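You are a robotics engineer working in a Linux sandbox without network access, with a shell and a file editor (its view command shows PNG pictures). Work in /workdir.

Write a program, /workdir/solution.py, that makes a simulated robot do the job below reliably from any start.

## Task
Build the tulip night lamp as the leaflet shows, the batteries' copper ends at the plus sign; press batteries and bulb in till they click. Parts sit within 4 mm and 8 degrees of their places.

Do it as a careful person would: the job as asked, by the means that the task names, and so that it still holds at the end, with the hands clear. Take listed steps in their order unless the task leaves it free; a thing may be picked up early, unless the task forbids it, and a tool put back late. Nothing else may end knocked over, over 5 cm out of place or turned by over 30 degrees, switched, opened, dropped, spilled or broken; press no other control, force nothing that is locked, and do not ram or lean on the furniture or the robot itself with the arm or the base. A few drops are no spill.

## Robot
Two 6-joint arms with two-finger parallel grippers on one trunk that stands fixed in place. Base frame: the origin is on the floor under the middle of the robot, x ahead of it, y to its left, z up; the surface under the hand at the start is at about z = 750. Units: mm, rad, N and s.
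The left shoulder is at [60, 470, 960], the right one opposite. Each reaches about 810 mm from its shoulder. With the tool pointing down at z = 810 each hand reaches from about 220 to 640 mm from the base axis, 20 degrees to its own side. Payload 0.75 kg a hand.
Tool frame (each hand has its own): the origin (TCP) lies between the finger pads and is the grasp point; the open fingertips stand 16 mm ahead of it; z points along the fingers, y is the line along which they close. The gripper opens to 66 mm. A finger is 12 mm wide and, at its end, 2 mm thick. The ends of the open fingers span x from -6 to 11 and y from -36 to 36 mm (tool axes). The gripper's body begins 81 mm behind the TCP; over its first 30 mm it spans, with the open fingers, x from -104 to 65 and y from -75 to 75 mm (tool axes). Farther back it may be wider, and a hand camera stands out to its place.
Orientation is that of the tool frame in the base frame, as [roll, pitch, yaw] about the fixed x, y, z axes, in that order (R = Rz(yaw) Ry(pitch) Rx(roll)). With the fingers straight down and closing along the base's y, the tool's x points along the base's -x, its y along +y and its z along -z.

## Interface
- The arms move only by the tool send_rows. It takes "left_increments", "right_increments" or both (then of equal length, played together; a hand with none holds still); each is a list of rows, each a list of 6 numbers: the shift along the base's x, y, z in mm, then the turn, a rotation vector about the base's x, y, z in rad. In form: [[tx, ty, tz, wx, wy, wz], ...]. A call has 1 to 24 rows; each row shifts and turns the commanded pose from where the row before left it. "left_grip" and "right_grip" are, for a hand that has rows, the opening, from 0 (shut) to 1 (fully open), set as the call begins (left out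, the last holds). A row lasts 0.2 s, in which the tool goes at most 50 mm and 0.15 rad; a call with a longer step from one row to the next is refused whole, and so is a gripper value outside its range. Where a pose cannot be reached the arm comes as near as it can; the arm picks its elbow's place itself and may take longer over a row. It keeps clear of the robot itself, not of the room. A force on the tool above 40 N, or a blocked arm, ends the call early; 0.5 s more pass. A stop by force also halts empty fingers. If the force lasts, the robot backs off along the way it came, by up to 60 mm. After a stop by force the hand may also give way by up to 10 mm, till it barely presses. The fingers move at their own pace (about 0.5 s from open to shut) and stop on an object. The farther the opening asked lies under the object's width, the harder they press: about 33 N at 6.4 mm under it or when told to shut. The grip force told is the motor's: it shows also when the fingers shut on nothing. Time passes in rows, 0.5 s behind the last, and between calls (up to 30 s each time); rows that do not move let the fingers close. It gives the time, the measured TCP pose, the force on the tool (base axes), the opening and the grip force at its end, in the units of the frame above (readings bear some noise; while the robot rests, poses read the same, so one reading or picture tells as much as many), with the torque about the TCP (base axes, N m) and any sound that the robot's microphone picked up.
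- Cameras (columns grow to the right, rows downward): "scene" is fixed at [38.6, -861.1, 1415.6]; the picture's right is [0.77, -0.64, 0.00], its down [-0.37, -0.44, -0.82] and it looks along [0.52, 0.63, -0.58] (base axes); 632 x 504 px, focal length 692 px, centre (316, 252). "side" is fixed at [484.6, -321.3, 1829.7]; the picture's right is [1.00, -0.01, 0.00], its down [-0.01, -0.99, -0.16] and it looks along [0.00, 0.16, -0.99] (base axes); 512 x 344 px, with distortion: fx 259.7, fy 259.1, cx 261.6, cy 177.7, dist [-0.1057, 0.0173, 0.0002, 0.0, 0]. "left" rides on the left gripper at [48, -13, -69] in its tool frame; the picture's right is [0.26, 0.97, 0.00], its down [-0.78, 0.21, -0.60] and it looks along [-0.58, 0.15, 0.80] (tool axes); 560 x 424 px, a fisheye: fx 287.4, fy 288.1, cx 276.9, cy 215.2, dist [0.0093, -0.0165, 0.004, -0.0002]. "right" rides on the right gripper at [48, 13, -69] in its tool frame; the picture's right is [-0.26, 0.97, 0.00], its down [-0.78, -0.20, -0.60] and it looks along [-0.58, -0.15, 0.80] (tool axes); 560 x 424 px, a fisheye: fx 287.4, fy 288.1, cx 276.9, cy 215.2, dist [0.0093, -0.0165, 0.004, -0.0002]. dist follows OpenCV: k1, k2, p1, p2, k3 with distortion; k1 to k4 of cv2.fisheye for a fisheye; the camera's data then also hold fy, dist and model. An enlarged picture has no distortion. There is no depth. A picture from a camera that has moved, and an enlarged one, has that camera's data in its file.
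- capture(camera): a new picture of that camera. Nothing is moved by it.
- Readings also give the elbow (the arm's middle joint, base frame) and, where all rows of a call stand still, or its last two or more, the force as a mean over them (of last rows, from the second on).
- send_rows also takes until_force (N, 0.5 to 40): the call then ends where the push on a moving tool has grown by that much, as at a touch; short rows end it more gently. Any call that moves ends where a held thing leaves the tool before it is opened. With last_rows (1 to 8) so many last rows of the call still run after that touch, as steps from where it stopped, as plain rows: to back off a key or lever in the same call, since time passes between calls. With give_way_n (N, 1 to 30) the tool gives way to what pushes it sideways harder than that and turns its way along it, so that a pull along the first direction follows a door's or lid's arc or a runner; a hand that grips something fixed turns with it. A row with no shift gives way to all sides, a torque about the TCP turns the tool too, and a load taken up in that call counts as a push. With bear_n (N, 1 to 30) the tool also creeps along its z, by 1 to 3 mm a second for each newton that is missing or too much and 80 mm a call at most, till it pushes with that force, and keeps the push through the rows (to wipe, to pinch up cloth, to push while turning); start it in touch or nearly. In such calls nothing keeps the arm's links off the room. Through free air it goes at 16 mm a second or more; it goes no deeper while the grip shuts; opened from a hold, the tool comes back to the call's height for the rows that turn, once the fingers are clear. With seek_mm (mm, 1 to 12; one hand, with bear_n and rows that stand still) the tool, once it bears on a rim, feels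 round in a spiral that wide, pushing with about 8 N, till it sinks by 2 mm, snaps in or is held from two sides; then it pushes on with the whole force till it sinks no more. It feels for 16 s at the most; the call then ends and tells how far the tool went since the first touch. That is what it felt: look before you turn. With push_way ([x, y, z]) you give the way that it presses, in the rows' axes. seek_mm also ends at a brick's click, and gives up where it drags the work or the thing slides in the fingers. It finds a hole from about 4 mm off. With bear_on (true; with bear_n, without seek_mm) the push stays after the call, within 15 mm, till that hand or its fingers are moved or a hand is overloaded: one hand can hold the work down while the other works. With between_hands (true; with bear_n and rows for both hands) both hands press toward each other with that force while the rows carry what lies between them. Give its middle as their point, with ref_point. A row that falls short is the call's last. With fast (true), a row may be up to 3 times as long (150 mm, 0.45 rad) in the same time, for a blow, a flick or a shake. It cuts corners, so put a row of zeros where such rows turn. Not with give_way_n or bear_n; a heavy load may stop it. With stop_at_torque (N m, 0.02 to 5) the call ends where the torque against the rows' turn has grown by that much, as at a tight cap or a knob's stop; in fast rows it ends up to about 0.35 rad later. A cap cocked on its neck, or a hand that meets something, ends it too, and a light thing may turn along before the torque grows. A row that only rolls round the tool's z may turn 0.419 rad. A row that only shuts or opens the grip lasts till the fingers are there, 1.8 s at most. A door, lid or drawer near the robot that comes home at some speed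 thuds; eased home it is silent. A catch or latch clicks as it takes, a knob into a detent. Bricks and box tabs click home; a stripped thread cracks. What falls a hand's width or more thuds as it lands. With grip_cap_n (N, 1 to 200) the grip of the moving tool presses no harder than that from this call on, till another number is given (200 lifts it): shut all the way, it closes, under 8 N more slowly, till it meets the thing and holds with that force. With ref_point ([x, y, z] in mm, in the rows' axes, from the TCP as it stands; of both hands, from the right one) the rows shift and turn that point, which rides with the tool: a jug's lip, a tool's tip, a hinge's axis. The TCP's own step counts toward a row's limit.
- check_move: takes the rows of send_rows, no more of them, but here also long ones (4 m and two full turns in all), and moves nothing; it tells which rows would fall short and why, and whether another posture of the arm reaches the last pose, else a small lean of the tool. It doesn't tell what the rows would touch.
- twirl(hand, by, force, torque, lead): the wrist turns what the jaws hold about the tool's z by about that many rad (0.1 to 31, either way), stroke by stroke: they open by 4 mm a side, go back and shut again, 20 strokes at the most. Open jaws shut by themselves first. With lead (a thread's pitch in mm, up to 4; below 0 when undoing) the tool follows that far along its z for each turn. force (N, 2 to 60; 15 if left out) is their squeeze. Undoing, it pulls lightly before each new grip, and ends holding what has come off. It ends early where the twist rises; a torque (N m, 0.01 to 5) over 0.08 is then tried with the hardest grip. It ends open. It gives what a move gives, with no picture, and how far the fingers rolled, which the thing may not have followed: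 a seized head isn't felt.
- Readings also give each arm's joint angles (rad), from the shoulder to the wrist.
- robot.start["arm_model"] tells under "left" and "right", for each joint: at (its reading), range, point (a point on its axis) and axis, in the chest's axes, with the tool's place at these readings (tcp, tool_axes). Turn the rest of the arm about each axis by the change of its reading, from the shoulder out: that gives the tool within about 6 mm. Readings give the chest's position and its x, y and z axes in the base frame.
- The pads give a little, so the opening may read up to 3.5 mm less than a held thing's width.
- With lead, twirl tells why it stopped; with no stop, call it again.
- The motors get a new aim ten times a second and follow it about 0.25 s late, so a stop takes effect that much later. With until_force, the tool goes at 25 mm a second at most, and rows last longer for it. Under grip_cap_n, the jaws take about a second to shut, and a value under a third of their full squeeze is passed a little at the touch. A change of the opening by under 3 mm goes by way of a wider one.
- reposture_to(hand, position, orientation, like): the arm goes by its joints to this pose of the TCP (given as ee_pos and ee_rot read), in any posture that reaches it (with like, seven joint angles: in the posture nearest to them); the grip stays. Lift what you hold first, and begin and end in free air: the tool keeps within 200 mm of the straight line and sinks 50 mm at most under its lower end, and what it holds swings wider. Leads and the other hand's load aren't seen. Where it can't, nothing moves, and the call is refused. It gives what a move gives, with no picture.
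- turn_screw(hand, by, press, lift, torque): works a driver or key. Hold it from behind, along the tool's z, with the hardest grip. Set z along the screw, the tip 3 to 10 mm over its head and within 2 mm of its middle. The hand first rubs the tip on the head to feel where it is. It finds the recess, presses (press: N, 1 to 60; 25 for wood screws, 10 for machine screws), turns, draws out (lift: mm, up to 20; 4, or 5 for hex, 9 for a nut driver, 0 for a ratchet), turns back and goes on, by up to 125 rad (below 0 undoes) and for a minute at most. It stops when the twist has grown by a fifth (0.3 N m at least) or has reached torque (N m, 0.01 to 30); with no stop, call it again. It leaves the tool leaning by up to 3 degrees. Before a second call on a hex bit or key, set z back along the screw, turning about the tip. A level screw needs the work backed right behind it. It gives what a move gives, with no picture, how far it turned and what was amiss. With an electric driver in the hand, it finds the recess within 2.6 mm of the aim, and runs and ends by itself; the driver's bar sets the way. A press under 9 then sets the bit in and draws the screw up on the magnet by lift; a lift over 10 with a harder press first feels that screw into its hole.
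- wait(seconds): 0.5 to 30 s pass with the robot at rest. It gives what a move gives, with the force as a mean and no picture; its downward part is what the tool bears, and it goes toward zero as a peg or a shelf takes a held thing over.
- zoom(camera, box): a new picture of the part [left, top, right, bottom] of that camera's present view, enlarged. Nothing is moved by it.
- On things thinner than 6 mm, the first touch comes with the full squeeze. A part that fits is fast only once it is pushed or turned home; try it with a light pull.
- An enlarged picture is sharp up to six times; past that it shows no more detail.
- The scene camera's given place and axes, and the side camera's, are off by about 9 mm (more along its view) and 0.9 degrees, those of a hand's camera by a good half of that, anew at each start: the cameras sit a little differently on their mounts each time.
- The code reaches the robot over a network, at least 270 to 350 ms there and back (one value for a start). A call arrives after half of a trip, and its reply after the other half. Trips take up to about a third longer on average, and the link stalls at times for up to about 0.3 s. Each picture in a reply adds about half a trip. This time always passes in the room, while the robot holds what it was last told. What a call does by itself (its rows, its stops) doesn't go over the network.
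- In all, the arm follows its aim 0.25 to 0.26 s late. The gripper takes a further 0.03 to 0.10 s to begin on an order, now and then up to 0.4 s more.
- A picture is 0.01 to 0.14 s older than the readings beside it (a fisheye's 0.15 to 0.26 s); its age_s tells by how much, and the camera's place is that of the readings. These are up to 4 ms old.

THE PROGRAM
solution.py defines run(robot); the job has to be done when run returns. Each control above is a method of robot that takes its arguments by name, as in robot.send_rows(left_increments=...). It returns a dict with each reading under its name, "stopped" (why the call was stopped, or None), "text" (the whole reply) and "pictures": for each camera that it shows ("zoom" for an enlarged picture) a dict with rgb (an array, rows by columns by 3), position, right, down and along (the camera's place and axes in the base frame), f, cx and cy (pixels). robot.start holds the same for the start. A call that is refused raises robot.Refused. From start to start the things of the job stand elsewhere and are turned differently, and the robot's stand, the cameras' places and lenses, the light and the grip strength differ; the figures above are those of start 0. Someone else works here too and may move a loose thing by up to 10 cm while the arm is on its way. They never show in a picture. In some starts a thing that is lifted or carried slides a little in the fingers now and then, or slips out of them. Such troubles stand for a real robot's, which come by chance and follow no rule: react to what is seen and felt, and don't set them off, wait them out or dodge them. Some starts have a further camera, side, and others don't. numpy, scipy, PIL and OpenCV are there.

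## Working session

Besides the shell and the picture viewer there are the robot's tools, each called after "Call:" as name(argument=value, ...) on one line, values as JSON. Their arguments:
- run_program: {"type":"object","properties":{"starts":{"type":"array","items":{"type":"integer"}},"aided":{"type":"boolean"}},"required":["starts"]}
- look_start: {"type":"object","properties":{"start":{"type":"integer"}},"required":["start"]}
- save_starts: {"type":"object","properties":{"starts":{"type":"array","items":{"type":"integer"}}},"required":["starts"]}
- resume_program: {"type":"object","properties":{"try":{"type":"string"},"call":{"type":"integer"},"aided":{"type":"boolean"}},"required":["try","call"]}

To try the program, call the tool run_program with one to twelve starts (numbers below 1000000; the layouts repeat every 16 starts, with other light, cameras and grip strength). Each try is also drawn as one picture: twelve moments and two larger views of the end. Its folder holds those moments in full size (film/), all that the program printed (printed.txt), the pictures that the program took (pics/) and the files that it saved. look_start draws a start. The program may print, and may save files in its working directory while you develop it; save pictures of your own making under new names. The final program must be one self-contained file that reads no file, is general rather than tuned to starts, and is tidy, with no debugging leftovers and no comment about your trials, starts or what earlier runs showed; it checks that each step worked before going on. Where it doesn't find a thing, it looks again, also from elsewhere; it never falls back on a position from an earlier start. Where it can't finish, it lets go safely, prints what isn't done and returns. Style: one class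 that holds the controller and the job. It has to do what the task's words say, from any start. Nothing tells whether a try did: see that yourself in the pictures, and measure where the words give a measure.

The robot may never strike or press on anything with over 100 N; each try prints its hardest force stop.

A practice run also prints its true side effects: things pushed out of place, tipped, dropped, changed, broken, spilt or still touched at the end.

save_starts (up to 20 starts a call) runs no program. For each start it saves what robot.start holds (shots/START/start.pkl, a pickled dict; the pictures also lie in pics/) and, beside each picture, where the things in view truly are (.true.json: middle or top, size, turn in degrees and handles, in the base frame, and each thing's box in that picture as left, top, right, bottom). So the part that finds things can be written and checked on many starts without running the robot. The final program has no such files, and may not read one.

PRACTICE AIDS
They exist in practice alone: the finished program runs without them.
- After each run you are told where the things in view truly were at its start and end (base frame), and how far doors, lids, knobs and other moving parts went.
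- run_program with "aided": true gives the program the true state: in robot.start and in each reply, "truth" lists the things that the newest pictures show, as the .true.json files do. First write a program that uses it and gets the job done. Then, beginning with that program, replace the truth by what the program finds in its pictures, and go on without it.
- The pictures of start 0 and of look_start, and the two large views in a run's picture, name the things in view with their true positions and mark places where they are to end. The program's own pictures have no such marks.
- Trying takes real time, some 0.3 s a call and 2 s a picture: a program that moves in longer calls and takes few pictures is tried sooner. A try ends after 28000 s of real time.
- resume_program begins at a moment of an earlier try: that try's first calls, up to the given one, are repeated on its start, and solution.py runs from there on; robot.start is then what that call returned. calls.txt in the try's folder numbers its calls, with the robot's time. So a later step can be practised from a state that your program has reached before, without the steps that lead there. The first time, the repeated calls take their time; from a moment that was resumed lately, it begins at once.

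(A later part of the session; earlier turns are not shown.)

```bash
cd /workdir; cat src/c_parts.py src/d_vision.py
```

```text
# ---------------------------------------------------------------- the things on the table

ROUND = 36
PLUS = (35.3, 2.6, 10.7)
RACK = np.array([(x, 41, 8) for x in (-75, 0, 75)])
DECK_HOLES = [rot(Z * a) @ X * 20.1 for a in np.radians([90, 210, 330])]


def solid(pieces, step=2., fuzz=0., turns=1, sign=None, rests=(), marks=(), headings=1):
    """A shape, and what tells it in a picture.

    step spaces the points of its outline and fuzz tells how ragged its pink edges are. It looks the same after
    each of so many turns about z. sign is the colour, radius and place of its most telling patch, rests are
    the ways it can lie on the table, each with the number of headings to try, and marks are coloured points
    that tell which of so many headings it has.
    """
    skin = []
    for part in pieces:
        sides = zip(part.corners, np.roll(part.corners, -1, 0))
        a, b = np.vstack([part.corners] + [spread(start, end, 15) for start, end in sides]).T
        if part.kind == 'lathe':
            skin += [apply(part.T @ turn, np.c_[a, 0 * a, b]) for turn in spins(12)]
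        else:
            skin += [apply(part.T, np.c_[a, b, 0 * a + z]) for z in (0, part.height)]
    skin = np.vstack(skin)
    hull = skin[ConvexHull(skin).vertices]
    skin = skin[np.unique(np.round(skin / 8), axis=0, return_index=True)[1]]
    middle = (hull.min(0) + hull.max(0)) / 2
    return Record(pieces=pieces, step=step, fuzz=fuzz, turns=turns, sign=sign, rests=rests, marks=marks,
                  headings=headings, skin=skin, hull=hull, middle=middle, squash=np.eye(3),
                  radius=norm(hull - middle, axis=1).max())


def squashed(shape, way, share):
    """The shape pressed together along a direction, to a share of its width."""
    return Record(**{**vars(shape), 'squash': np.eye(3) - (1 - share) * np.outer(way, way)})


def standing(height, headings):
    return pose(p=Z * height), headings


def lying(height, rise):
    return pose(frame([np.cos(rise), 0, np.sin(rise)], Z), Z * height), 24


def foot_wall(colour):
    rim = [(66, 2.5), (66, 40.8), (64, 43), (58.9, 43), (56.9, 41.4)]
    inside = [(56.9, 30), (52.5, 30), (52.5, 10.7), (0, 10.7), (0, 0), (63.5, 0)]
    return lathe([(r, z, colour) for r, z in rim] + [(r, z, None) for r, z in inside])


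def foot_shape():
    pieces = [foot_wall('wood')]
    for y in (-21, 21):
        pieces.append(box((-26.1, y - 3.9, 10.7), (26.1, y + 3.9, 12.2), 'black'))
        for end in (-1, 1):
            pieces.append(box((26.1 * end, y - 7.2, 10.7), (28.9 * end, y + 7.2, 23.4), 'black'))
            pieces += [box((17.3 * end, y + 7.8 * side, 10.7), (22.7 * end, y + 9.9 * side, 20.9), 'black')
                       for side in (-1, 1)]
    arm = np.array([(5.4, -2), (5.4, 2), (2, 2)])
    plus = np.vstack([arm @ rot(Z * k * np.pi / 2)[:2, :2].T for k in range(4)]) + PLUS[:2]
    strips = [(x, y, 12.2) for x in (-12, -4, 4, 12) for y in (-21, 21)]
    return solid(pieces + [prism(plus, 'red', .2, pose(p=Z * 10.7))], sign=('wood', 60, Z * 30),
                 rests=[standing(0, 1)], marks=[('black', strips), ('red', [PLUS] * 8)], headings=120)


def closed_foot_shape():
    """The foot once the deck hides its inside; its wood looks pale through the dome."""
    return solid([foot_wall('pale')], turns=ROUND, sign=('wood', 60, Z * 30), rests=[standing(0, 1)])


def board_shape():
    pegs = [box((x - 3, y - 1.5, 8), (x + 3, y + 1.5, 14), None) for x in (-90, -50, -15, 25) for y in (-41, -60)]
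    pieces = [box((-120, -85, 0), (120, 85, 8), 'wood', False), box((-87, 29, 8), (87, 53, 28), 'wood'),
              box((73, -62, 8), (97, -38, 22), 'wood'), box((67, -10, 8), (83, 6, 16), None)]
    return solid(pieces + pegs, 4., sign=('wood', 95, Z * 8), rests=[standing(0, 24)],
                 marks=[('pink', [hole + 91 * Z for hole in RACK])], headings=2)


def leaflet_shape():
    slope = pose(frame([-.84, 0, .55], -Y))
    hem = piece('prism', [(-140, 0, 'white'), (140, 0, 'white'), (140, 120, None), (-140, 120, 'white')], slope, .5)
    return solid([hem, prism([(2, 0), (243, 0), (243, 352), (232, 352)], None, 280, pose(rot(X * np.pi / 2), Y * 140))], 6.)


def deck_shape():
    body = lathe([(2.2, 0, None), (56.1, 0, 'green'), (56.1, 4, 'green'), (27.8, 4, 'green'), (27.8, 24, 'green'),
                  (27, 24, None), (26, 24, None), (26, 17, None), (14, 17, None), (14, 24, None), (13, 24, 'green'),
                  (7.2, 24, 'gold'), (4.5, 24, 'green'), (2.2, 20.7, 'hole')])
    bush = [(2.2, 17, None), (6, 17, None), (6, 24, None), (4.3, 24, 'green'), (2.2, 20.7, 'hole')]
    return solid([body] + [lathe(bush, pose(p=hole)) for hole in DECK_HOLES], turns=3, sign=('green', 50, Z * 10),
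                 rests=[standing(4, 1)], marks=[('hole', [hole + Z * 21.5 for hole in DECK_HOLES])], headings=40)


def battery_shape():
    return solid([lathe([(0, -25, 'teal'), (6.7, -25, 'teal'), (7.05, -24.6, 'teal'), (7.05, 9.1, 'copper'),
                         (7.05, 23.2, 'copper'), (6.7, 23.6, 'any'), (0, 23.6, None)])],
                 1., turns=ROUND, sign=('teal', 10, Z * -8), rests=[lying(10, 0)])


def bulb_shape():
    return solid([lathe([(0, 0, 'gold'), (.9, 0, 'gold'), (2.05, 2, 'gold'), (2.05, 14.1, 'white'),
                         (6.45, 14.1, 'white'), (6.45, 25.9, 'white'), (5.9, 25.9, 'cream'), (8, 31.5, 'cream'),
                         (8, 40.4, 'cream'), (5, 45.2, 'cream'), (0, 45.2, None)])],
                 1., turns=ROUND, sign=('cream', 8, Z * 35), rests=[lying(8, .09)])


def tulip_shape():
    head = [(3.9, 75), (8.8, 80), (11.3, 85), (12.4, 91), (11.2, 97), (9.8, 102), (8.2, 105)]
    stem = [(0, 0), (.6, 0), (1.95, 2.5), (1.95, 69)]
    return solid([lathe([(r, z, 'stem') for r, z in stem] + [(r, z, 'pink') for r, z in head] + [(0, 105, None)])],
                 1., 1.2, ROUND, sign=('pink', 13, Z * 91), rests=[standing(7, 1), lying(4, .11)])


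def dome_shape():
    crown = [(55.5 * np.cos(a), 85.5 + 55.5 * np.sin(a), 'glass') for a in np.linspace(0, 1.08, 6)]
    return solid([lathe([(0, 0, None), (55.5, 0, 'glass')] + crown + [(15, 138.9, None), (0, 138.9, None)]),
                  lathe([(0, 139, 'wood'), (15, 139, 'wood'), (15, 142.7, 'wood'), (7.9, 142.7, 'wood'),
                         (7.9, 165.1, 'wood'), (5.8, 168, 'wood'), (0, 168, None)])],
                 turns=ROUND, sign=('knob', 13, Z * 150), rests=[(pose(rot(Y * .08), Z * 7), 8)])


def ring_shape():
    a = np.arange(16) * np.pi / 8
    loops = [prism(np.c_[x + 10.65 * np.cos(a), 9 + 7.5 * np.sin(a)], 'pink', 12.05,
                   pose(rot(X * np.pi / 2), Y * -11.65)) for x in (-11.8, 11.8)]
    tube = lathe([(8.75, 0, 'pink'), (13.55, 0, 'pink'), (13.55, 14, 'pink'), (8.75, 14, 'pink')], merges=True)
    return solid([tube] + loops, 1., sign=('pink', 20, (0, -8, 10)), rests=[standing(4, 24)])


SHAPES = {'foot': foot_shape(), 'lamp': closed_foot_shape(), 'board': board_shape(), 'deck': deck_shape(),
          'battery': battery_shape(), 'bulb': bulb_shape(), 'tulip': tulip_shape(), 'dome': dome_shape(),
          'ring': ring_shape(), 'leaflet': leaflet_shape(),
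          'stand': solid([box((-300, -560, 0), (190, 560, 835), None)]),
          'unseen': solid([box((620, -500, 0), (900, 500, 1150), None)])}

# ---------------------------------------------------------------- pictures


def ramp(x, zero, one):
    return np.clip((x - zero) / (one - zero), 0, 1)


def band(x, a, b, c, d):
    return ramp(x, a, b) * ramp(x, d, c)


COLOURS = {
    'wood': lambda h, s, v: band(h, 14, 22, 42, 52) * ramp(s, .22, .36) * ramp(v, .08, .16),
    'pale': lambda h, s, v: band(h, 8, 18, 44, 56) * ramp(s, .07, .17) * ramp(v, .08, .16),
    'knob': lambda h, s, v: band(h, 14, 22, 40, 48) * ramp(s, .26, .55) * ramp(v, .12, .25),
    'black': lambda h, s, v: ramp(s + v, .8, .58),
    'red': lambda h, s, v: band(h, -20, -10, 8, 16) * ramp(s, .45, .6) * ramp(v, .12, .2),
    'green': lambda h, s, v: band(h, 75, 90, 130, 145) * ramp(s, .2, .32) * ramp(v, .05, .1),
    'stem': lambda h, s, v: band(h, 112, 128, 165, 178) * ramp(s, .2, .35) * ramp(v, .04, .09),
    'hole': lambda h, s, v: 1 - v,
    'teal': lambda h, s, v: band(h, 162, 174, 198, 210) * ramp(s, .22, .38) * ramp(v, .06, .12),
    'copper': lambda h, s, v: band(h, 0, 8, 23, 29) * ramp(s, .42, .58) * ramp(v, .12, .22),
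    'pink': lambda h, s, v: band(h, -48, -38, -14, -4) * ramp(s, .18, .3) * ramp(v, .1, .2),
    'gold': lambda h, s, v: band(h, 28, 36, 62, 75) * ramp(s, .22, .4) * ramp(v, .12, .22),
    'cream': lambda h, s, v: band(h, 36, 43, 65, 85) * band(s, .05, .12, .4, .55) * ramp(v, .25, .42),
    'white': lambda h, s, v: ramp(s, .2, .1) * ramp(v, .25, .42),
    'glass': lambda h, s, v: np.sqrt(v * (1 - s)),
    'any': lambda h, s, v: .6 + 0 * v,
}


def member(colour, rgb):
    """How well each pixel fits a colour's name, from 0 to 1."""
    h, s, v = cv2.split(cv2.cvtColor(rgb.astype(np.float32) / 255, cv2.COLOR_RGB2HSV))
    return COLOURS[colour](np.where(h > 270, h - 360, h), s, v).astype(np.float32)


def colour_gains(rgb):
    """The gains that take the cast out of a camera's greys."""
    pixels = cv2.GaussianBlur(rgb.astype(np.float32), (0, 0), 2).reshape(-1, 3)
    greys = pixels[(np.ptp(pixels, axis=1) < .2 * pixels.max(1)) & (pixels.max(1) > 25)]
    return np.median(greys.mean(1, keepdims=True) / greys, 0) * np.float32([1, 1.01, .99])


def tint(view, colour, blur):
    """Where a view shows a colour, blurred by so many pixels."""
    key = colour, round(max(.6, blur), 1)
    if key not in view.tints:
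        view.tints[key] = cv2.GaussianBlur(member(colour, view.tone) * (1 - view.mask), (0, 0), key[1])
    return view.tints[key]


def lens_of(picture):
    return Record(f=np.array([picture['f'], picture.get('fy', picture['f'])]),
                  centre=np.array([picture['cx'], picture['cy']]),
                  k=np.array(picture['dist']) if picture.get('model') == 'fisheye' else None)


def camera_of(picture):
    u, _, vt = np.linalg.svd(np.array([picture[axis] for axis in ('right', 'down', 'along')]).T)
    return pose(u @ vt, picture['position'])


def bend(k, t):
    return t * (1 + t ** 2 * (k[0] + t ** 2 * (k[1] + t ** 2 * (k[2] + t ** 2 * k[3]))))


def project(lens, points):
    """Pixels of points given in the camera's axes."""
    flat, depth = points[..., :2], points[..., 2:]
    if lens.k is None:
        return flat / np.maximum(depth, 1e-3) * lens.f + lens.centre
    r = norm(flat, axis=-1, keepdims=True) + 1e-9
    return flat / r * bend(lens.k, np.arctan2(r, depth)) * lens.f + lens.centre


def pixels_of(view, points):
    return project(view.lens, apply(inv(view.T), points))


def rays_of(view, pixels):
    """Directions of sight, in the base frame."""
    flat = (np.asarray(pixels, float) - view.lens.centre) / view.lens.f
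    r = norm(flat, axis=-1, keepdims=True) + 1e-9
    t = np.arctan(r) if view.lens.k is None else r - (bend(view.lens.k, r) - r)
    return np.concatenate([flat / r * np.sin(t), np.cos(t)], -1) @ view.T[:3, :3].T


def sample(image, pixels, outside=None):
    at = np.asarray(pixels, np.float32)
    border = dict(borderMode=cv2.BORDER_REPLICATE) if outside is None else dict(borderValue=outside)
    return cv2.remap(image, at[..., 0], at[..., 1], cv2.INTER_LINEAR, **border)


def covered(view, pixels):
    """Whether pixels lie outside the picture or behind the fingers."""
    return sample(view.mask, pixels, 1.) > .3


# ---------------------------------------------------------------- fitting a shape to pictures

FINEST = .7
FEWEST = 10
ALIKE = 8


def find_edges(view, shape, T, reach, others):
    """For each point of the shape's outline, the likeliest edge within reach pixels across it."""
    seen = inv(view.T) @ T
    points, tangents, ways, colours = outline(shape, inv(seen)[:3, 3], [(s, inv(T) @ P) for s, P in others])
    pixels = project(view.lens, apply(seen, points))
    keep = ~covered(view, pixels[None])[0] if len(points) else np.zeros(0, bool)
    if keep.sum() < 8:
        return None
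    points, tangents, ways, colours, pixels = (a[keep] for a in (points, tangents, ways, colours, pixels))
    across = unit(project(view.lens, apply(seen, points + .05 * tangents)) - pixels)[:, ::-1] * (1, -1)
    across *= np.sign(((project(view.lens, apply(seen, points + .05 * ways)) - pixels) * across).sum(1))[:, None]
    offsets = np.arange(-int(2 * reach) - 7, int(2 * reach) + 8) / 2
    tone = sample(view.tone, pixels[:, None] + across[:, None] * offsets[None, :, None])
    fits = np.zeros(tone.shape[:2], np.float32)
    for colour in set(colours):
        fits[colours == colour] = member(colour, tone[colours == colour])
    slope = norm(tone[:, 7:-3] - tone[:, 3:-7], axis=2)
    worth = (slope / (slope + 12) * fits[:, :-10] * (1 - .7 * fits[:, 10:]))[:, 1:-1]
    worth *= (slope[:, 1:-1] >= slope[:, :-2]) & (slope[:, 1:-1] > slope[:, 2:])
    offsets = offsets[6:-6]
    best, row = np.argmax(worth * np.exp(-.7 * (offsets / reach) ** 2), 1), np.arange(len(points))
    a, b, c = (slope[row, best + i] for i in range(3))
    offset = offsets[best] + np.clip(.25 * (a - c) / np.minimum(a - 2 * b + c, -1e-6), -.25, .25)
    return Record(points=points, across=across, colours=colours, worth=worth[row, best],
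                  targets=pixels + across * offset[:, None])


def misfit(view, edges, T):
    """The edges' distances from the outline, and how these change with the shape's pose."""
    seen = inv(view.T) @ T
    pixels = project(view.lens, apply(seen, edges.points))
    moved = project(view.lens, apply(seen, edges.points + .01 * np.eye(3)[:, None]))
    G = ((moved - pixels) * edges.across).sum(2).T / .01
    return ((edges.targets - pixels) * edges.across).sum(1), np.hstack([G, np.cross(edges.points, G)])


def coarser(view, point, grain):
    """The view with pixels no finer than grain mm at the point; its own grain is told."""
    own = norm(point - view.T[:3, 3]) / view.lens.f[0]
    k = min(1., own / grain)
    tone, mask = (cv2.resize(image, None, fx=k, fy=k, interpolation=cv2.INTER_AREA)
                  for image in (view.tone, view.mask))
    lens = Record(f=view.lens.f * k, centre=(view.lens.centre + .5) * k - .5, k=view.lens.k)
    return Record(lens=lens, T=view.T, tone=tone, mask=mask, tints={}, grain=own / k)


def fit(views, shape, T, error, spreads, others=(), pivot=np.eye(4)):
    """The shape's pose, as the first view has it, that best explains the edges in all the views.

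    It is drawn toward the pose T, which is up to error mm off and is trusted to the six spreads along and about
    the axes of a pivot in its own frame. Each further camera may be a little off, and each view may swell or
    shrink the outline.
    """
    plays = [1e-3] + [1. if view.arm is views[0].arm else 3. for view in views[1:]]
    spreads = np.concatenate([spreads] + [[play, play, play, .5, .5] for play in plays])
    start, own = T, np.zeros((len(views), 5))
    trust = block_diag(pivot[:3, :3].T, pivot[:3, :3].T, np.eye(own.size))
    trust[:3, 3:6] = np.cross(pivot[:3, 3], pivot[:3, :3].T)
    trust /= spreads[:, None]
    for reach in [error, *np.geomspace(error, FINEST, 2 + int(1.6 * np.log(error / FINEST))), FINEST]:
        scaled = [coarser(view, apply(T, shape.middle), reach / 4) for view in views]
        found = [find_edges(view, shape, shifted(T, slip), max(2.5, (reach + shape.fuzz) / view.grain), others)
                 for view, slip in zip(scaled, own[:, :3])]
        for width in (2.5, 1.5, 1.):
            off = inv(start) @ T
            rates = [trust @ block_diag(off[:3, :3], off[:3, :3], np.eye(own.size))]
            misses = [-np.r_[untwist(inv(pivot) @ off @ pivot), own.ravel()] / spreads]
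            for i, (view, edges) in enumerate(zip(scaled, found)):
                if edges is None:
                    continue
                r, J = misfit(view, edges, shifted(T, own[i, :3]))
                fuzzy = (edges.colours == 'pink') & (shape.fuzz > 0)
                blur = np.hypot(1, fuzzy * shape.fuzz / view.grain)
                edges.good = (abs(r) < np.maximum(1.3 * blur, .45 / view.grain)) & (edges.worth > .07)
                swell = np.c_[~fuzzy, fuzzy] * blur[:, None]
                r -= swell @ own[i, 3:]
                weight = np.sqrt(np.minimum(3 * edges.worth, 1) / ALIKE) / (1 + (r / width / blur) ** 2) / blur
                rate = np.c_[J, np.kron(np.eye(len(views))[i], np.c_[J[:, :3] @ T[:3, :3].T, swell])]
                rates.append(rate * weight[:, None])
                misses.append(r * weight)
            rates = np.vstack(rates)
            doubt = inv(rates.T @ rates)
            step = doubt @ rates.T @ np.concatenate(misses)
            T, own = T @ twist(step[:6]), own + step[6:].reshape(-1, 5)
    good, colours = (found[0].good, found[0].colours) if found[0] else np.zeros((2, 0))
    shares = [good[colours == colour].sum() / ((colours == colour).sum() + FEWEST) for colour in set(colours)]
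    return Record(T=T, view=views[0], share=good.sum() / (len(good) + FEWEST), even=np.mean(shares or [0]),
                  count=len(good), doubt=doubt[:6, :6], edges=found, slips=own[:, :3], scaled=scaled)


def likeness(view, shape, poses, width):
    """How well the shape's colours fill its outline, for many poses that look much alike."""
    seen = inv(view.T) @ np.asarray(poses)
    points, _, ways, colours = outline(shape, inv(seen[len(seen) // 2])[:3, 3])
    pick = slice(None, None, max(1, len(points) // 120))
    points, ways, colours = points[pick], ways[pick], colours[pick]
    total = np.zeros(len(seen))
    for colour, sign in product(set(colours) - {'any'}, (1, -1)):
        at = (points - sign * width * ways)[colours == colour]
        pixels = project(view.lens, np.einsum('kij,nj->kni', seen[:, :3, :3], at) + seen[:, None, :3, 3])
        total += sign * sample(tint(view, colour, width / 2 / view.grain), pixels, 0.).sum(1)
    return total / max(1, len(points))


def search(view, shape, starts, error, count=1, turn=0.):
    """The few poses at which the shape's colours match best, each within error mm and a turn of one of the starts."""
    middle = apply(starts[0], shape.middle)
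    steps, scaled, found = np.linspace(-error, error, 11), coarser(view, middle, error / 16), []
    shifts = np.array(list(product(steps, steps, steps[2::3]))) @ frame(middle - view.T[:3, 3]).T
    for T in starts:
        poses = np.tile(T, (len(shifts), 1, 1))
        poses[:, :3, 3] += shifts
        scores = likeness(scaled, shape, poses, min(error / 4, 2.5 * shape.step))
        found.append((scores.max(), poses[scores.argmax()]))
    best = [T for _, T in sorted(found, key=lambda item: -item[0])[:count]]
    if error < 9:
        return best
    turns = {-2 * turn / 3, 0, 2 * turn / 3}
    return [search(view, shape, [swung(T, apply(T, shape.middle), Z * a) for a in turns], error / 3, 1, turn / 3)[0]
            for T in best]


def turn_to_marks(view, shape, T):
    """The pose turned about its axis if that clearly brings the shape's marks onto their colours."""
    poses = T @ np.array(spins(shape.headings, 2 * np.pi / shape.turns))
    scaled, total = coarser(view, T[:3, 3], .5), 0
    for colour, points in shape.marks:
        pixels = pixels_of(scaled, np.array([apply(P, points) for P in poses]))
        total += sample(tint(scaled, colour, 1.5 / scaled.grain), pixels, 0.).sum(1)
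    total[0] += .1 + .25 * np.ptp(total)
    return poses[np.argmax(total)]


def patches(view, colour, radius, level):
    """Places at a level where the view shows a patch of that colour and about that size, best first."""
    cell = max(2.5, radius / 8)
    xs, ys = np.arange(170, 700, cell), np.arange(-330, 330, cell) + view.T[1, 3]
    grid = np.stack(np.broadcast_arrays(xs[:, None], ys[None], level), -1)
    image = sample(tint(view, colour, .6), pixels_of(view, grid), 0.)
    inside, around = (cv2.GaussianBlur(image, (0, 0), k * radius / cell) for k in (.6, 1.5))
    score = inside - around
    peaks = np.argwhere((score > .04) & (score == cv2.dilate(score, np.ones((int(2 * radius / cell),) * 2))))
    return [grid[i, j] for i, j in sorted(peaks, key=lambda peak: -score[tuple(peak)])]


def recognise(view, shape, starts, error, others, spreads):
    """The best fit of a shape from any of the starts, which differ in heading; its marks then set the heading."""
    starts = search(view, shape, starts, error, 3, np.pi / len(starts) * (len(starts) > 1))
    best = max((fit([view], shape, T, 3 + shape.radius / 20, spreads, others=others) for T in starts),
               key=lambda result: result.share)
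    if shape.marks:
        best = fit([view], shape, turn_to_marks(view, shape, best.T), 2, spreads, others=others)
    return best


def unexplained(view, point, colour, others):
    """Whether none of the others is in front of a point, and none of that colour behind it."""
    eye = view.T[:3, 3]
    line = np.linspace(eye, point + (point - eye) * (point[2] - TABLE) / (eye[2] - point[2]), 200)
    for shape, T in others:
        alike = shape.sign and shape.sign[0] == colour.replace('knob', 'wood')
        points = apply(inv(T), line if alike else line[line[:, 2] >= point[2]])
        if any(distance(part, points).min() < (6 if alike else 1) for part in opaque(shape)):
            return False
    return True
```

```bash
cd /workdir; cat src/e_reach.py; sed -n 1,330p src/f_job.py
```

```text
# ---------------------------------------------------------------- the gripper and the room around it

OPEN = 66.
FINGER = [np.array([(x, y, z) for z, across, through in sections for x in across for y in through], float)
          for sections in ([(16, (-5, 10), (0, 2.5)), (-32, (-21, 20), (5.5, 24)), (-54, (-26, 22), (8, 25))],
                           [(-34, (0, 22), (5.5, 24)), (-42, (0, 28), (6, 25)), (-50, (0, 28), (7, 25)),
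                            (-66, (-24, 21), (8, 25))])]


def blend(points, count):
    """Points along all straight lines between the given ones."""
    share = np.linspace(0, 1, count)[:, None, None, None]
    return (points[:, None] * share + points[None] * (1 - share)).reshape(-1, points.shape[1])


def finger_mask(lens, mount, gap, size):
    """The pixels of a hand's camera that its fingers or its lens's rim cover."""
    mask = np.ones(size, np.uint8)
    cv2.circle(mask, tuple(int(c) for c in lens.centre), 296, 0, -1)
    for corners, side in product(FINGER, (-1, 1)):
        pixels = project(lens, apply(inv(mount), blend((corners + Y * gap / 2) * (1, side, 1), 7)))
        cv2.fillConvexPoly(mask, cv2.convexHull(np.round(pixels).astype(np.int32)), 1)
    return cv2.dilate(mask, np.ones((5, 5), np.uint8)).astype(np.float32)


@lru_cache
def gripper(hand, gap):
    """Balls (x, y, z, radius) that fill the gripper, in the tool's axes."""
    finger = []
    for back in (1, 4, 8, 13, 20, 30, 42, 58, 76):
        inner, outer = .117 * back, min(2.2 + .47 * back, 26)
        r = (outer - inner) / 2
        row = np.linspace(max(-5.5 - .29 * back, -25) + r, min(10.5 + .22 * back, 26) - r, 5 if back < 10 else 3)
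        finger += [(x, gap / 2 + inner + r, 16 - back, r) for x in row]
    body = [(x, y, -92, 14) for x in (-10, 10) for y in range(-63, 64, 21)]
    body += [(x, y, z, 19) for x, z in ((-50, -116), (-72, -119), (-89, -109)) for y in (-10, 10)]
    body += [(x, 13 if hand == 'right' else -13, z, r) for x, z, r in ((51, -80, 16), (30, -87, 10))]
    body += [(-10, 0, -120, 32), (-6, 0, -160, 38), (0, 0, -200, 42)]
    return np.vstack([finger, np.array(finger) * (1, -1, 1, 1), body])


def arm_balls(shoulder, tools, balls):
    """For each tool pose, the tool's balls and those of the forearm, in the base frame."""
    q = inverse(shoulder, tools)
    elbows = shoulder + Rotation.from_euler('ZY', q[:, :2]).apply(UPPER_ARM)
    forearm = np.linspace(tools[:, :3, 3] - HAND * tools[:, :3, 2], elbows, 6, axis=1)[:, 1:]
    centres = np.concatenate([balls[..., :3] @ tools[:, :3, :3].swapaxes(1, 2) + tools[:, None, :3, 3], forearm], 1)
    sizes = np.c_[np.broadcast_to(balls[..., 3], (len(q), balls.shape[-2])), np.full((len(q), 5), 42)]
    return np.dstack([centres, sizes])


def room(balls, things, floor=TABLE, enough=30.):
    """Each ball's gap to the floor and the things, as far as it is not more than enough."""
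    centres, sizes = balls[..., :3].reshape(-1, 3), balls[..., 3].ravel()
    gaps = np.minimum(centres[:, 2] - sizes - floor, enough)
    for thing in things:
        hull = apply(thing.T, thing.shape.hull)
        close = np.flatnonzero(np.maximum(hull.min(0) - centres, centres - hull.max(0)).max(1) < gaps + sizes)
        local = apply(inv(thing.T), centres[close])
        for part in thing.shape.pieces if len(close) else []:
            near = norm(local - part.centre, axis=1) - part.radius < gaps[close] + sizes[close]
            gaps[close[near]] = np.minimum(gaps[close[near]], distance(part, local[near]) - sizes[close[near]])
    return gaps.reshape(balls.shape[:-1])


def strain(shoulder, T):
    """How awkward a tool pose is for an arm; infinite means out of reach."""
    q = inverse(shoulder, T)
    stretch = norm(T[..., :3, 3] - HAND * T[..., :3, 2] - shoulder, axis=-1)
    spare = np.minimum(q - LOWEST, HIGHEST - q)
    cost = ((np.maximum(0, stretch - 555) / 25) ** 2 + 2 * (np.maximum(0, 1 - spare / .35) ** 2).sum(-1)
            + .1 * q[..., 3] ** 2 + .05 * q[..., 5] ** 2)
    return np.where((stretch > 596) | (spare.min(-1) < 0), np.inf, cost)


def dead_band(shoulder, q):
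    """How far each joint's aim runs ahead of it before it moves."""
    T, _, points = chain(shoulder, q)
    lever = np.hypot(*(points[3] + 80 * T[:3, 2] - shoulder)[:2])
    return np.array([3, 6 + lever / 52, 6.2, 3.8, 4, 2.6]) / 1000


def slant(shoulder, T):
    """A way down to a pose on which none of the three big joints rests: the joints' rates and the shift."""
    J = jacobian(shoulder, inverse(shoulder, T), T[:3, 3] - HAND * T[:3, 2])[:3, :3]
    levers = norm(J, axis=0)
    down = np.linalg.solve(J, -Z) * levers
    rates = np.where(down < -1e-6, -1, 1) * np.maximum(abs(down), .3) / levers
    return rates, J @ rates


def sweep(shoulder, vias, step):
    """Joint angles through the vias, setting off and stopping gently, with at most step mm from one to the next."""
    path = []
    for a, b in zip(vias, vias[1:]):
        poses = [forward(shoulder, q) for q in np.linspace(a, b, 7)]
        length = 6 * max(norm(step_between(A, B) * [1, 1, 1, 260, 260, 260]) for A, B in zip(poses, poses[1:]))
        count = int(np.ceil(length / step)) + 2 if length > .1 else 0
        pace = np.minimum(np.minimum(np.arange(count), np.arange(count)[::-1]) + 1, 3)
        path += [a + (b - a) * share for share in np.cumsum(pace) / max(1, pace.sum())]
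    return path


# ---------------------------------------------------------------- ways to hold the parts


def holds(width, point, depth, leans, openings=(12, 6), headings=(0,)):
    """Tool poses in a part's frame that pinch it at a point, so deep along the fingers.

    At a lean of 0 the fingers point down the part's axis; a positive lean lowers the camera. Each lean, in
    degrees, comes with its cost.
    """
    found = []
    for (lean, cost), (rank, opening), heading in product(leans.items(), enumerate(openings), headings):
        R = rot(Z * np.radians(heading)) @ rot(-Y * np.radians(lean)) @ DOWN
        found.append(Record(T=pose(R, point - R @ (2.5, 0, depth)), point=point, width=width,
                            gap=min(OPEN, width + opening), cost=cost + 1.5 * rank))
    return found


def handling(ways, reach_in, entry, hover, push=0, within=1., squeeze=200, pinch=OPEN, give=6, soft=False):
    """How a part is handled.

    The fingers go reach_in mm straight down around it. It goes the last entry mm straight down into its seat
    and is carried there no lower than hover mm above it; push is the most force its click may take, and it
    has to be within so many mm of the seat's axis. The fingers press with at most squeeze N and aim at most
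    pinch mm under its width; the opening may then read give mm less than that width. A soft part is squashed.
    """
    return Record(holds=ways, reach_in=reach_in, entry=entry, hover=hover, push=push, within=within,
                  squeeze=squeeze, pinch=pinch, give=give, soft=soft)


HANDLING = {
    'battery': handling([hold for tilt, depth in ((0, 11), (15, 12), (30, 13.5), (45, 15))
                         for hold in holds(14, Z * 0, depth, {side * 90 + way * tilt: (tilt / 25) ** 2
                                                              for side in (-1, 1) for way in (-1, 1)})], 14, 14, 45, 30, .6),
    'deck': handling(holds(55.6, Z * 16, 10, {0: .3, 12: 0, 24: .5, 36: 2}, (11,), range(0, 120, 15)), 18, 16, 40),
    'bulb': handling(holds(16, Z * 35, 12.5, {45: 1, 55: 0, 65: .2, 75: 1, 90: 1.5, 110: 1, 130: 2,
                                                  -45: 4, -60: 3, -75: 2.5, -90: 1.5, -110: 1, -130: 2}), 14, 17, 42, 30),
    'tulip': handling(holds(25, Z * 91, 7, {0: .6, 15: .1, 25: 0, 35: .2, 45: .8, 55: 2, 70: 4}, (11, 5)),
                      26, 26, 62, squeeze=12, give=17, soft=True),
    'dome': handling(holds(15.8, Z * 157, 7, {0: 1, 12: .3, 22: 0, 32: .4, 42: 1.5}, (20,)), 22, 12, 120),
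    'ring': handling(holds(27, np.array([0, 2.5, 8]), 12, {0: 0, 15: 0, 30: .8, -15: .4, -30: 1.5}, headings=(90, 270))
                     + holds(37, np.array([0, -5, 8]), 12, {0: 1.5, 15: 1.5, 30: 2, -15: 2, -30: 3}, headings=(0, 180)),
                     16, 28, 52, within=.7, pinch=1.1, soft=True),
}

# ---------------------------------------------------------------- the job

ERROR_SPREADS = np.array([.012, .012, .012, .05, .05, .05, 4, 4, 4, .01, .01, .01, 5, 5, 1.5])
STOCK = {'tulip': 3, 'deck': 1, 'dome': 1, 'battery': 2, 'bulb': 1, 'ring': 1}
LOOKOUTS = {'left': (260, 70), 'right': (-520, -330, -140)}
LEAFLET_PLACES = [shifted(spin(yaw), (x, y, TABLE))
                  for x, y, yaw in product(range(760, 470, -10), range(-360, 361, 20), (-.2, -.1, 0, .1, .2))]
SURE, FAIR = .68, .55
ON_TABLE = [4, 4, 3, .007, .007, .015]
LOOSE = [6, 6, 6, .1, .1, .15]
IN_HAND = [1.3, .8, 4, .04, .1, .04]


def new_thing(kind, T):
    return Record(kind=kind, shape=SHAPES[kind], T=T, views=[], failures=[])


def middle_of(thing):
    return apply(thing.T, thing.shape.middle)


def grounded(shape, T):
    """The pose shifted so that the shape's middle is over the origin and its lowest point level with it."""
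    return shifted(T, -np.r_[apply(T, shape.middle)[:2], apply(T, shape.hull)[:, 2].min()])


def misplacement(shape, T, seat):
    """How far, in mm and degrees, a part at T is from a seat."""
    off = inv(seat) @ T
    turn = 0 if shape.turns == ROUND else abs(wrap(yaw_of(off), 2 * np.pi / shape.turns))
    return norm(off[:3, 3]), np.degrees(max(angle(off[:3, 2], Z), turn))


class LampBuilder:
    """Moves the arms, keeps track of the things on the table and builds the lamp."""

    def __init__(self, robot):
        self.robot = robot
        self.arms = [Record(name=hand, shoulder=SHOULDERS[hand], slack=np.zeros(6), error=np.zeros(15), load=None,
                            lag=np.zeros(6), parked=False) for hand in ('right', 'left')]
        self.things = [new_thing('stand', np.eye(4)), new_thing('unseen', np.eye(4))]
        self.lamp, self.sightings, self.discord, self.clicked = [], [], 0, False
        self.floor = 945.
        self.random = np.random.default_rng(0)
        self.read(robot.start)
        for arm, other in zip(self.arms, self.arms[::-1]):
            picture = robot.start['pictures'][arm.name]
            arm.other, arm.lens, arm.size = other, lens_of(picture), picture['rgb'].shape[:2]
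            arm.mount, arm.gains = inv(self.tool(arm)) @ camera_of(picture), colour_gains(picture['rgb'])

    # ------------------------------------------------------------ moving

    def read(self, reply):
        self.reply = reply
        self.clicked |= any(sound in str(reply.get('heard')) for sound in ('click', 'snap'))
        for arm in self.arms:
            arm.q, arm.gap = joints_read(arm.name, reply), reply[arm.name + '_finger_gap']
            arm.push = reply[arm.name + '_force'][2]

    def joints(self, arm):
        return arm.q + arm.error[:6]

    def tool(self, arm):
        return forward(arm.shoulder, self.joints(arm))

    def mount(self, arm):
        return arm.mount @ twist(arm.error[6:12])

    def send(self, arm, rows, gap=None, **options):
        """Plays rows on one arm, and sets its opening; gives the reason if they were stopped."""
        if gap is not None:
            options[arm.name + '_grip'] = float(np.clip(gap / OPEN, 0, 1))
        arm.parked, start = False, self.tool(arm)
        for first in range(0, len(rows), 24):
            options[arm.name + '_increments'] = np.round(rows[first:first + 24], 5).tolist()
            self.read(self.robot.send_rows(**options))
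            self.trace('send', arm, rows)
            if arm.load and (arm.gap < 3 or 'left the tool' in str(self.reply['stopped'])):
                self.lose(arm)
            if self.reply['stopped']:
                arm.slack, arm.lag = np.zeros((2, 6))
                return self.reply['stopped']
        arm.lag = arm.lag + np.sum(rows, 0) - step_between(start, self.tool(arm))
        return None

    def follow(self, arm, path, gap=None):
        """Runs through joint angles; each joint's aim leads by its dead band, so that it does not stick."""
        q, rows = self.joints(arm), []
        aim = forward(arm.shoulder, q + arm.slack)
        for goal in path:
            moves = abs(goal - q) > 1.5e-3
            arm.slack = np.where(moves, np.sign(goal - q) * dead_band(arm.shoulder, goal), arm.slack)
            q, before = np.where(moves, goal, q), aim
            aim = forward(arm.shoulder, q + arm.slack)
            row = step_between(before, aim)
            count = int(max(norm(row[:3]) / 48, norm(row[3:]) / .145)) + 1
            rows += [row / count] * count
        return self.send(arm, rows + [np.zeros(6)], gap)

    def line(self, arm, poses, step=10.):
        """Joint angles that take the tool along straight lines through the poses."""
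        path = []
        for start, goal in zip(poses, poses[1:]):
            count = int(norm(step_between(start, goal) * [1, 1, 1, 200, 200, 200]) / step) + 1
            path += [inverse(arm.shoulder, between(start, goal, k / count)) for k in range(1, count + 1)]
        return path

    def rise(self, arm, height):
        start = self.tool(arm)
        return self.follow(arm, self.line(arm, [start, shifted(start, Z * height)]))

    def nudge(self, arm, shift):
        """Shifts the tool without turning it, which the arm does most finely."""
        count = int(norm(shift) / 6) + 1
        return self.send(arm, [np.r_[shift / count, 0, 0, 0]] * count + [np.zeros(6)])

    def glide(self, arm, goal, point, within):
        """Comes down on a slant until a point that rides with the tool is over the place where the goal puts it.

        A joint that turns back sticks at first, so a goal that has been passed is flown at anew.
        """
        rates, way = slant(arm.shoulder, goal)
        for attempt in range(12):
            now, allowed = self.tool(arm), within * (1 + attempt / 8)
            shift = apply(goal, point) - apply(now, point)
            ahead = (inverse(arm.shoulder, shifted(now, shift - 1.5 * Z)) - self.joints(arm))[:3] / rates
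            skewed = norm(step_between(now, goal)[3:]) > .026 + .003 * attempt
            if np.hypot(*shift[:2]) < allowed and -5 < shift[2] < 3 and not skewed:
                return True
            if skewed or ahead.min() < -2 * within:
                poses = [now, shifted(goal, -np.clip(ahead.max(), 20, 30) * way), shifted(goal, -8 * way)]
                stopped = self.follow(arm, self.line(arm, poses, 7))
            else:
                short = np.clip(.35 * ahead.min(), 0, 4) if norm(shift) > 5 else 0
                stopped = self.nudge(arm, shift - way * short)
            if stopped or arm.push > 9:
                break
        return False

    def sink(self, arm, goal, point, step):
        """Goes straight down to the goal in steps; gives the height above it at which something held it up."""
        arm.lag, self.clicked = np.zeros(6), False
        while True:
            left = apply(goal, point) - apply(self.tool(arm), point)
            drop = -left[2] / np.ceil(max(-left[2], .1) / step)
            if drop < .7 or arm.lag[2] < (-4 if arm.push > 5 else -13) or self.clicked:
                return -left[2]
            if self.nudge(arm, np.r_[np.clip(left[:2], -.25 * drop, .25 * drop), -drop]):
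                return apply(self.tool(arm), point)[2] - apply(goal, point)[2]

    def relax(self, arm):
        """Takes back the push that has built up since the tool began to sink."""
        if arm.lag[2] < -1.5:
            self.send(arm, [-arm.lag / 3] * 3)

    def balls(self, arm, gap=None):
        """Balls that fill the gripper, at its opening or the given one, and its load."""
        balls = gripper(arm.name, round(gap or arm.gap))
        if arm.load is None:
            return balls
        skin = apply(arm.held, arm.load.shape.skin)
        return np.vstack([balls, np.c_[skin, np.ones(len(skin))]])

    def besides(self, *things):
        """Everything that stands on the table but these."""
        skip = things + tuple(arm.load for arm in self.arms)
        return [thing for thing in self.things if all(thing is not other for other in skip)]

    def clearance(self, arm, tools, gap=None):
        """For each tool pose, the least gap between the arm with its load and everything else."""
        own = arm_balls(arm.shoulder, tools, self.balls(arm, gap))
        theirs = arm_balls(arm.other.shoulder, self.tool(arm.other)[None], self.balls(arm.other))[0]
        large, theirs = own[:, own[0, :, 3] > 8, None], theirs[theirs[:, 3] > 8]
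        apart = norm(large[..., :3] - theirs[:, :3], axis=3) - large[..., 3] - theirs[:, 3]
        return np.minimum(room(own, self.besides(), self.floor).min(1), apart.min((1, 2)) - 25)

    def raised(self, arm, T, level):
        """The tool's pose lifted to a level, and drawn in as far as that takes."""
        inward = unit((arm.shoulder - T[:3, 3]) * (1, 1, 0))
        poses = np.array([shifted(T, Z * max(0, level - T[2, 3]) + inward * back) for back in range(0, 200, 10)])
        return poses[np.argmax(strain(arm.shoulder, poses) < np.inf)]

    def travel(self, arm, goal, then=(), gap=None):
        """Goes to a pose through free air, by the lowest way that keeps clear, and then along a path."""
        ends, routes = np.array([self.tool(arm), goal]), []
        at_ends = self.clearance(arm, ends, gap)
        for level in range(790, 1200, 25):
            vias = np.array([ends[0], self.raised(arm, ends[0], level), self.raised(arm, goal, level), goal])
            vias = np.clip(inverse(arm.shoulder, vias), LOWEST - .1, HIGHEST + .1)
            path = sweep(arm.shoulder, vias, 28 if arm.load else 40) + [vias[-1]]
            tools = np.array([forward(arm.shoulder, q) for q in path])
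            away = norm(tools[:, None, :3, 3] - ends[:, :3, 3], axis=2)
            wanted = np.minimum(25, (at_ends - 2 + .15 * away).min(1))
            routes.append((min(0, (self.clearance(arm, tools, gap) - wanted).min()), -level, path))
            if routes[-1][0] == 0:
                break
        return self.follow(arm, max(routes)[2] + list(then), gap)

    def fly_in(self, arm, goal, height, gap=None):
        """Travels to a height over the goal and starts down the slant toward it."""
        way = slant(arm.shoulder, goal)[1]
        poses = [shifted(goal, -24 * way + Z * max(0, height - 24)), shifted(goal, -24 * way), shifted(goal, -13 * way)]
        return self.travel(arm, poses[0], self.line(arm, poses, 14), gap)

    def park(self, arm):
        if not arm.parked:
            self.travel(arm, pose(DOWN, (290, arm.shoulder[1] * .92, 1075)))
            arm.parked = True

    # ------------------------------------------------------------ looking

    def look(self, arm, points=None, margin=0.):
        """A view from a hand's camera: the whole of it, or enlarged on some points and a margin around them."""
        view = Record(arm=arm, q=arm.q, lens=arm.lens, T=self.tool(arm) @ self.mount(arm), tints={},
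                      mask=finger_mask(arm.lens, self.mount(arm), arm.gap, arm.size))
        if points is None:
            picture = self.robot.capture(camera=arm.name)['pictures'][arm.name]
        else:
            size = np.array(arm.size[::-1])
            pixels = np.clip(pixels_of(view, points), 0, size)
            spare = arm.lens.f[0] * margin / norm(points.mean(0) - view.T[:3, 3])
            half = np.clip(np.ptp(pixels, axis=0).max() / 2 + spare, 46, 180)
            centre = np.clip((pixels.min(0) + pixels.max(0)) / 2, half, size - half)
            corners = [int(c) for c in np.r_[centre - half, centre + half]]
            picture = self.robot.zoom(camera=arm.name, box=corners)['pictures']['zoom']
            view.lens = lens_of(picture)
            grid = np.stack(np.meshgrid(*(np.arange(n) for n in picture['rgb'].shape[1::-1])), -1)
            view.mask = sample(view.mask, project(arm.lens, rays_of(view, grid) @ view.T[:3, :3]), 1.)
        view.tone = cv2.GaussianBlur(picture['rgb'] * arm.gains, (0, 0), .6)
        self.trace('look', view)
        return view

    def look_at(self, arm, things, margin):
        return self.look(arm, np.vstack([apply(thing.T, thing.shape.hull) for thing in things]), margin)

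    def hiding(self, thing=None):
        """The shapes that may hide a thing."""
        for arm in self.arms:
            if arm.load:
                arm.load.T = self.tool(arm) @ arm.held
        return [(other.shape, other.T) for other in self.things
                if other is not thing and other.kind not in ('stand', 'unseen')]

    def vantages(self, arm, point, near, far, aside=0.):
        """Free postures from which the camera sees the point past the fingers, each with its strain and its ray."""
        mount, found = self.mount(arm), []
        heading = np.arctan2(*(point - arm.shoulder)[1::-1])
        ranges = [(-2.6, 2.6), (-.5, 1.), (-.4, .4), (-aside, aside), (-.4 - aside / 4, -.35), (near, far)]
        for yaw, tilt, lean, across, down, reach in self.random.uniform(*np.transpose(ranges), (700, 6)):
            R = rot(Z * (heading + yaw)) @ rot([lean, -tilt, 0]) @ DOWN
            ray = R @ mount[:3, :3] @ unit(np.array([across, down, 1]))
            if ray[2] < -.5:
                found.append(Record(T=pose(R, point - reach * ray - R @ mount[:3, 3]), ray=ray, reach=reach))
        tools = np.array([v.T for v in found])
        for v, q, cost in zip(found, inverse(arm.shoulder, tools), strain(arm.shoulder, tools)):
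            v.q, v.cost = q, cost
        return [v for v, gap in zip(found, self.clearance(arm, tools, OPEN)) if gap > 20 and v.cost < 4]

    def survey(self, arms):
        """Yields whole views of the table from above; each further round strays more from the usual lookouts."""
        for stray, arm in product((0, .5, 1), arms):
            self.park(arm.other)
            lookouts = sorted(LOOKOUTS[arm.name], key=lambda y: abs(y - self.tool(arm)[1, 3]))
            for y, tilt in product(lookouts, (0, .3)):
                x, across, yaw = self.random.uniform(-1, 1, 3) * stray * (40, 80, .8)
                R = rot(Z * (.2 * np.arctan2(y - arm.shoulder[1], 240) + yaw)) @ rot(-Y * tilt) @ DOWN
                self.travel(arm, pose(R, (310 + 100 * tilt + x, y + across, 1075)), gap=4)
                yield self.look(arm)

    def detect(self, view, kind, thing=None):
        """Looks closely at the likeliest unexplained patches of a kind's colour; gives the first that is one."""
        shape, others = SHAPES[kind], self.hiding(thing)
        colour, radius, patch = shape.sign
        for rest, headings in shape.rests:
            offset = apply(rest, patch)
            places = [place for place in patches(view, colour, radius, TABLE + offset[2])
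                      if unexplained(view, place, colour, others)]
            for place in places[:3]:
                starts = [pose(p=place) @ turn @ shifted(rest, -offset) for turn in spins(headings)]
                close = self.look(view.arm, np.vstack([apply(T, shape.hull) for T in starts]), 12)
                result = recognise(close, shape, starts, 6 + radius / 3, others, [8, 8, 8, .07, .07, .15])
                self.trace('fit', 'detect', new_thing(kind, starts[0]), result)
                if result.share > SURE:
                    return result
        return None

    # ------------------------------------------------------------ calibration

    def camera(self, arm, q, error):
        return forward(SHOULDERS[arm.name] + error[12:], q + error[:6]) @ arm.mount @ twist(error[6:12])

    def mismatch(self, sighting, error, T):
        return sighting.weight @ untwist(inv(self.camera(sighting.arm, sighting.q, error) @ sighting.seen) @ T)

    def adjust(self):
        """Solves for both arms' joint offsets, camera mounts and shoulders, and for the landmarks' places."""
        marks = list({id(s.mark): s.mark for s in self.sightings}.values())

        def unpack(x):
            errors = {arm.name: error for arm, error in zip(self.arms, x[:30].reshape(2, 15) * ERROR_SPREADS)}
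            return errors, {id(mark): shifted(spin(yaw), (a, b, TABLE))
                            for mark, (a, b, yaw) in zip(marks, x[30:].reshape(-1, 3))}

        def residuals(x):
            errors, places = unpack(x)
            return np.concatenate([x[:30]] + [self.mismatch(s, errors[s.arm.name], places[id(s.mark)])
                                              for s in self.sightings])

        start = [arm.error / ERROR_SPREADS for arm in self.arms] + [np.r_[m.T[:2, 3], yaw_of(m.T)] for m in marks]
        solved = least_squares(residuals, np.concatenate(start), method='lm', ftol=1e-4)
        errors, places = unpack(solved.x)
        for arm in self.arms:
            arm.error = errors[arm.name]
            arm.shoulder = SHOULDERS[arm.name] + arm.error[12:]
        for mark in marks:
            mark.T = places[id(mark)]
        self.discord = 2 * solved.cost

    def note_sighting(self, thing, result):
        """Adds a sighting; if it contradicts the arm's earlier ones of that landmark, it replaces them."""
        view, noise = result.view, result.doubt + np.diag([.4] * 3 + [.003] * 3) ** 2
        sighting = Record(arm=view.arm, q=view.q, kind=thing.kind, mark=thing.mark, seen=inv(view.T) @ result.T,
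                          weight=np.linalg.cholesky(inv(noise)).T)
        before = self.discord
        self.sightings.append(sighting)
        self.adjust()
        self.trace('sighting', self.discord - before)
        if self.discord > before + 25:
            self.sightings = [s for s in self.sightings if s.arm is not view.arm or s.kind != thing.kind] + [sighting]
```

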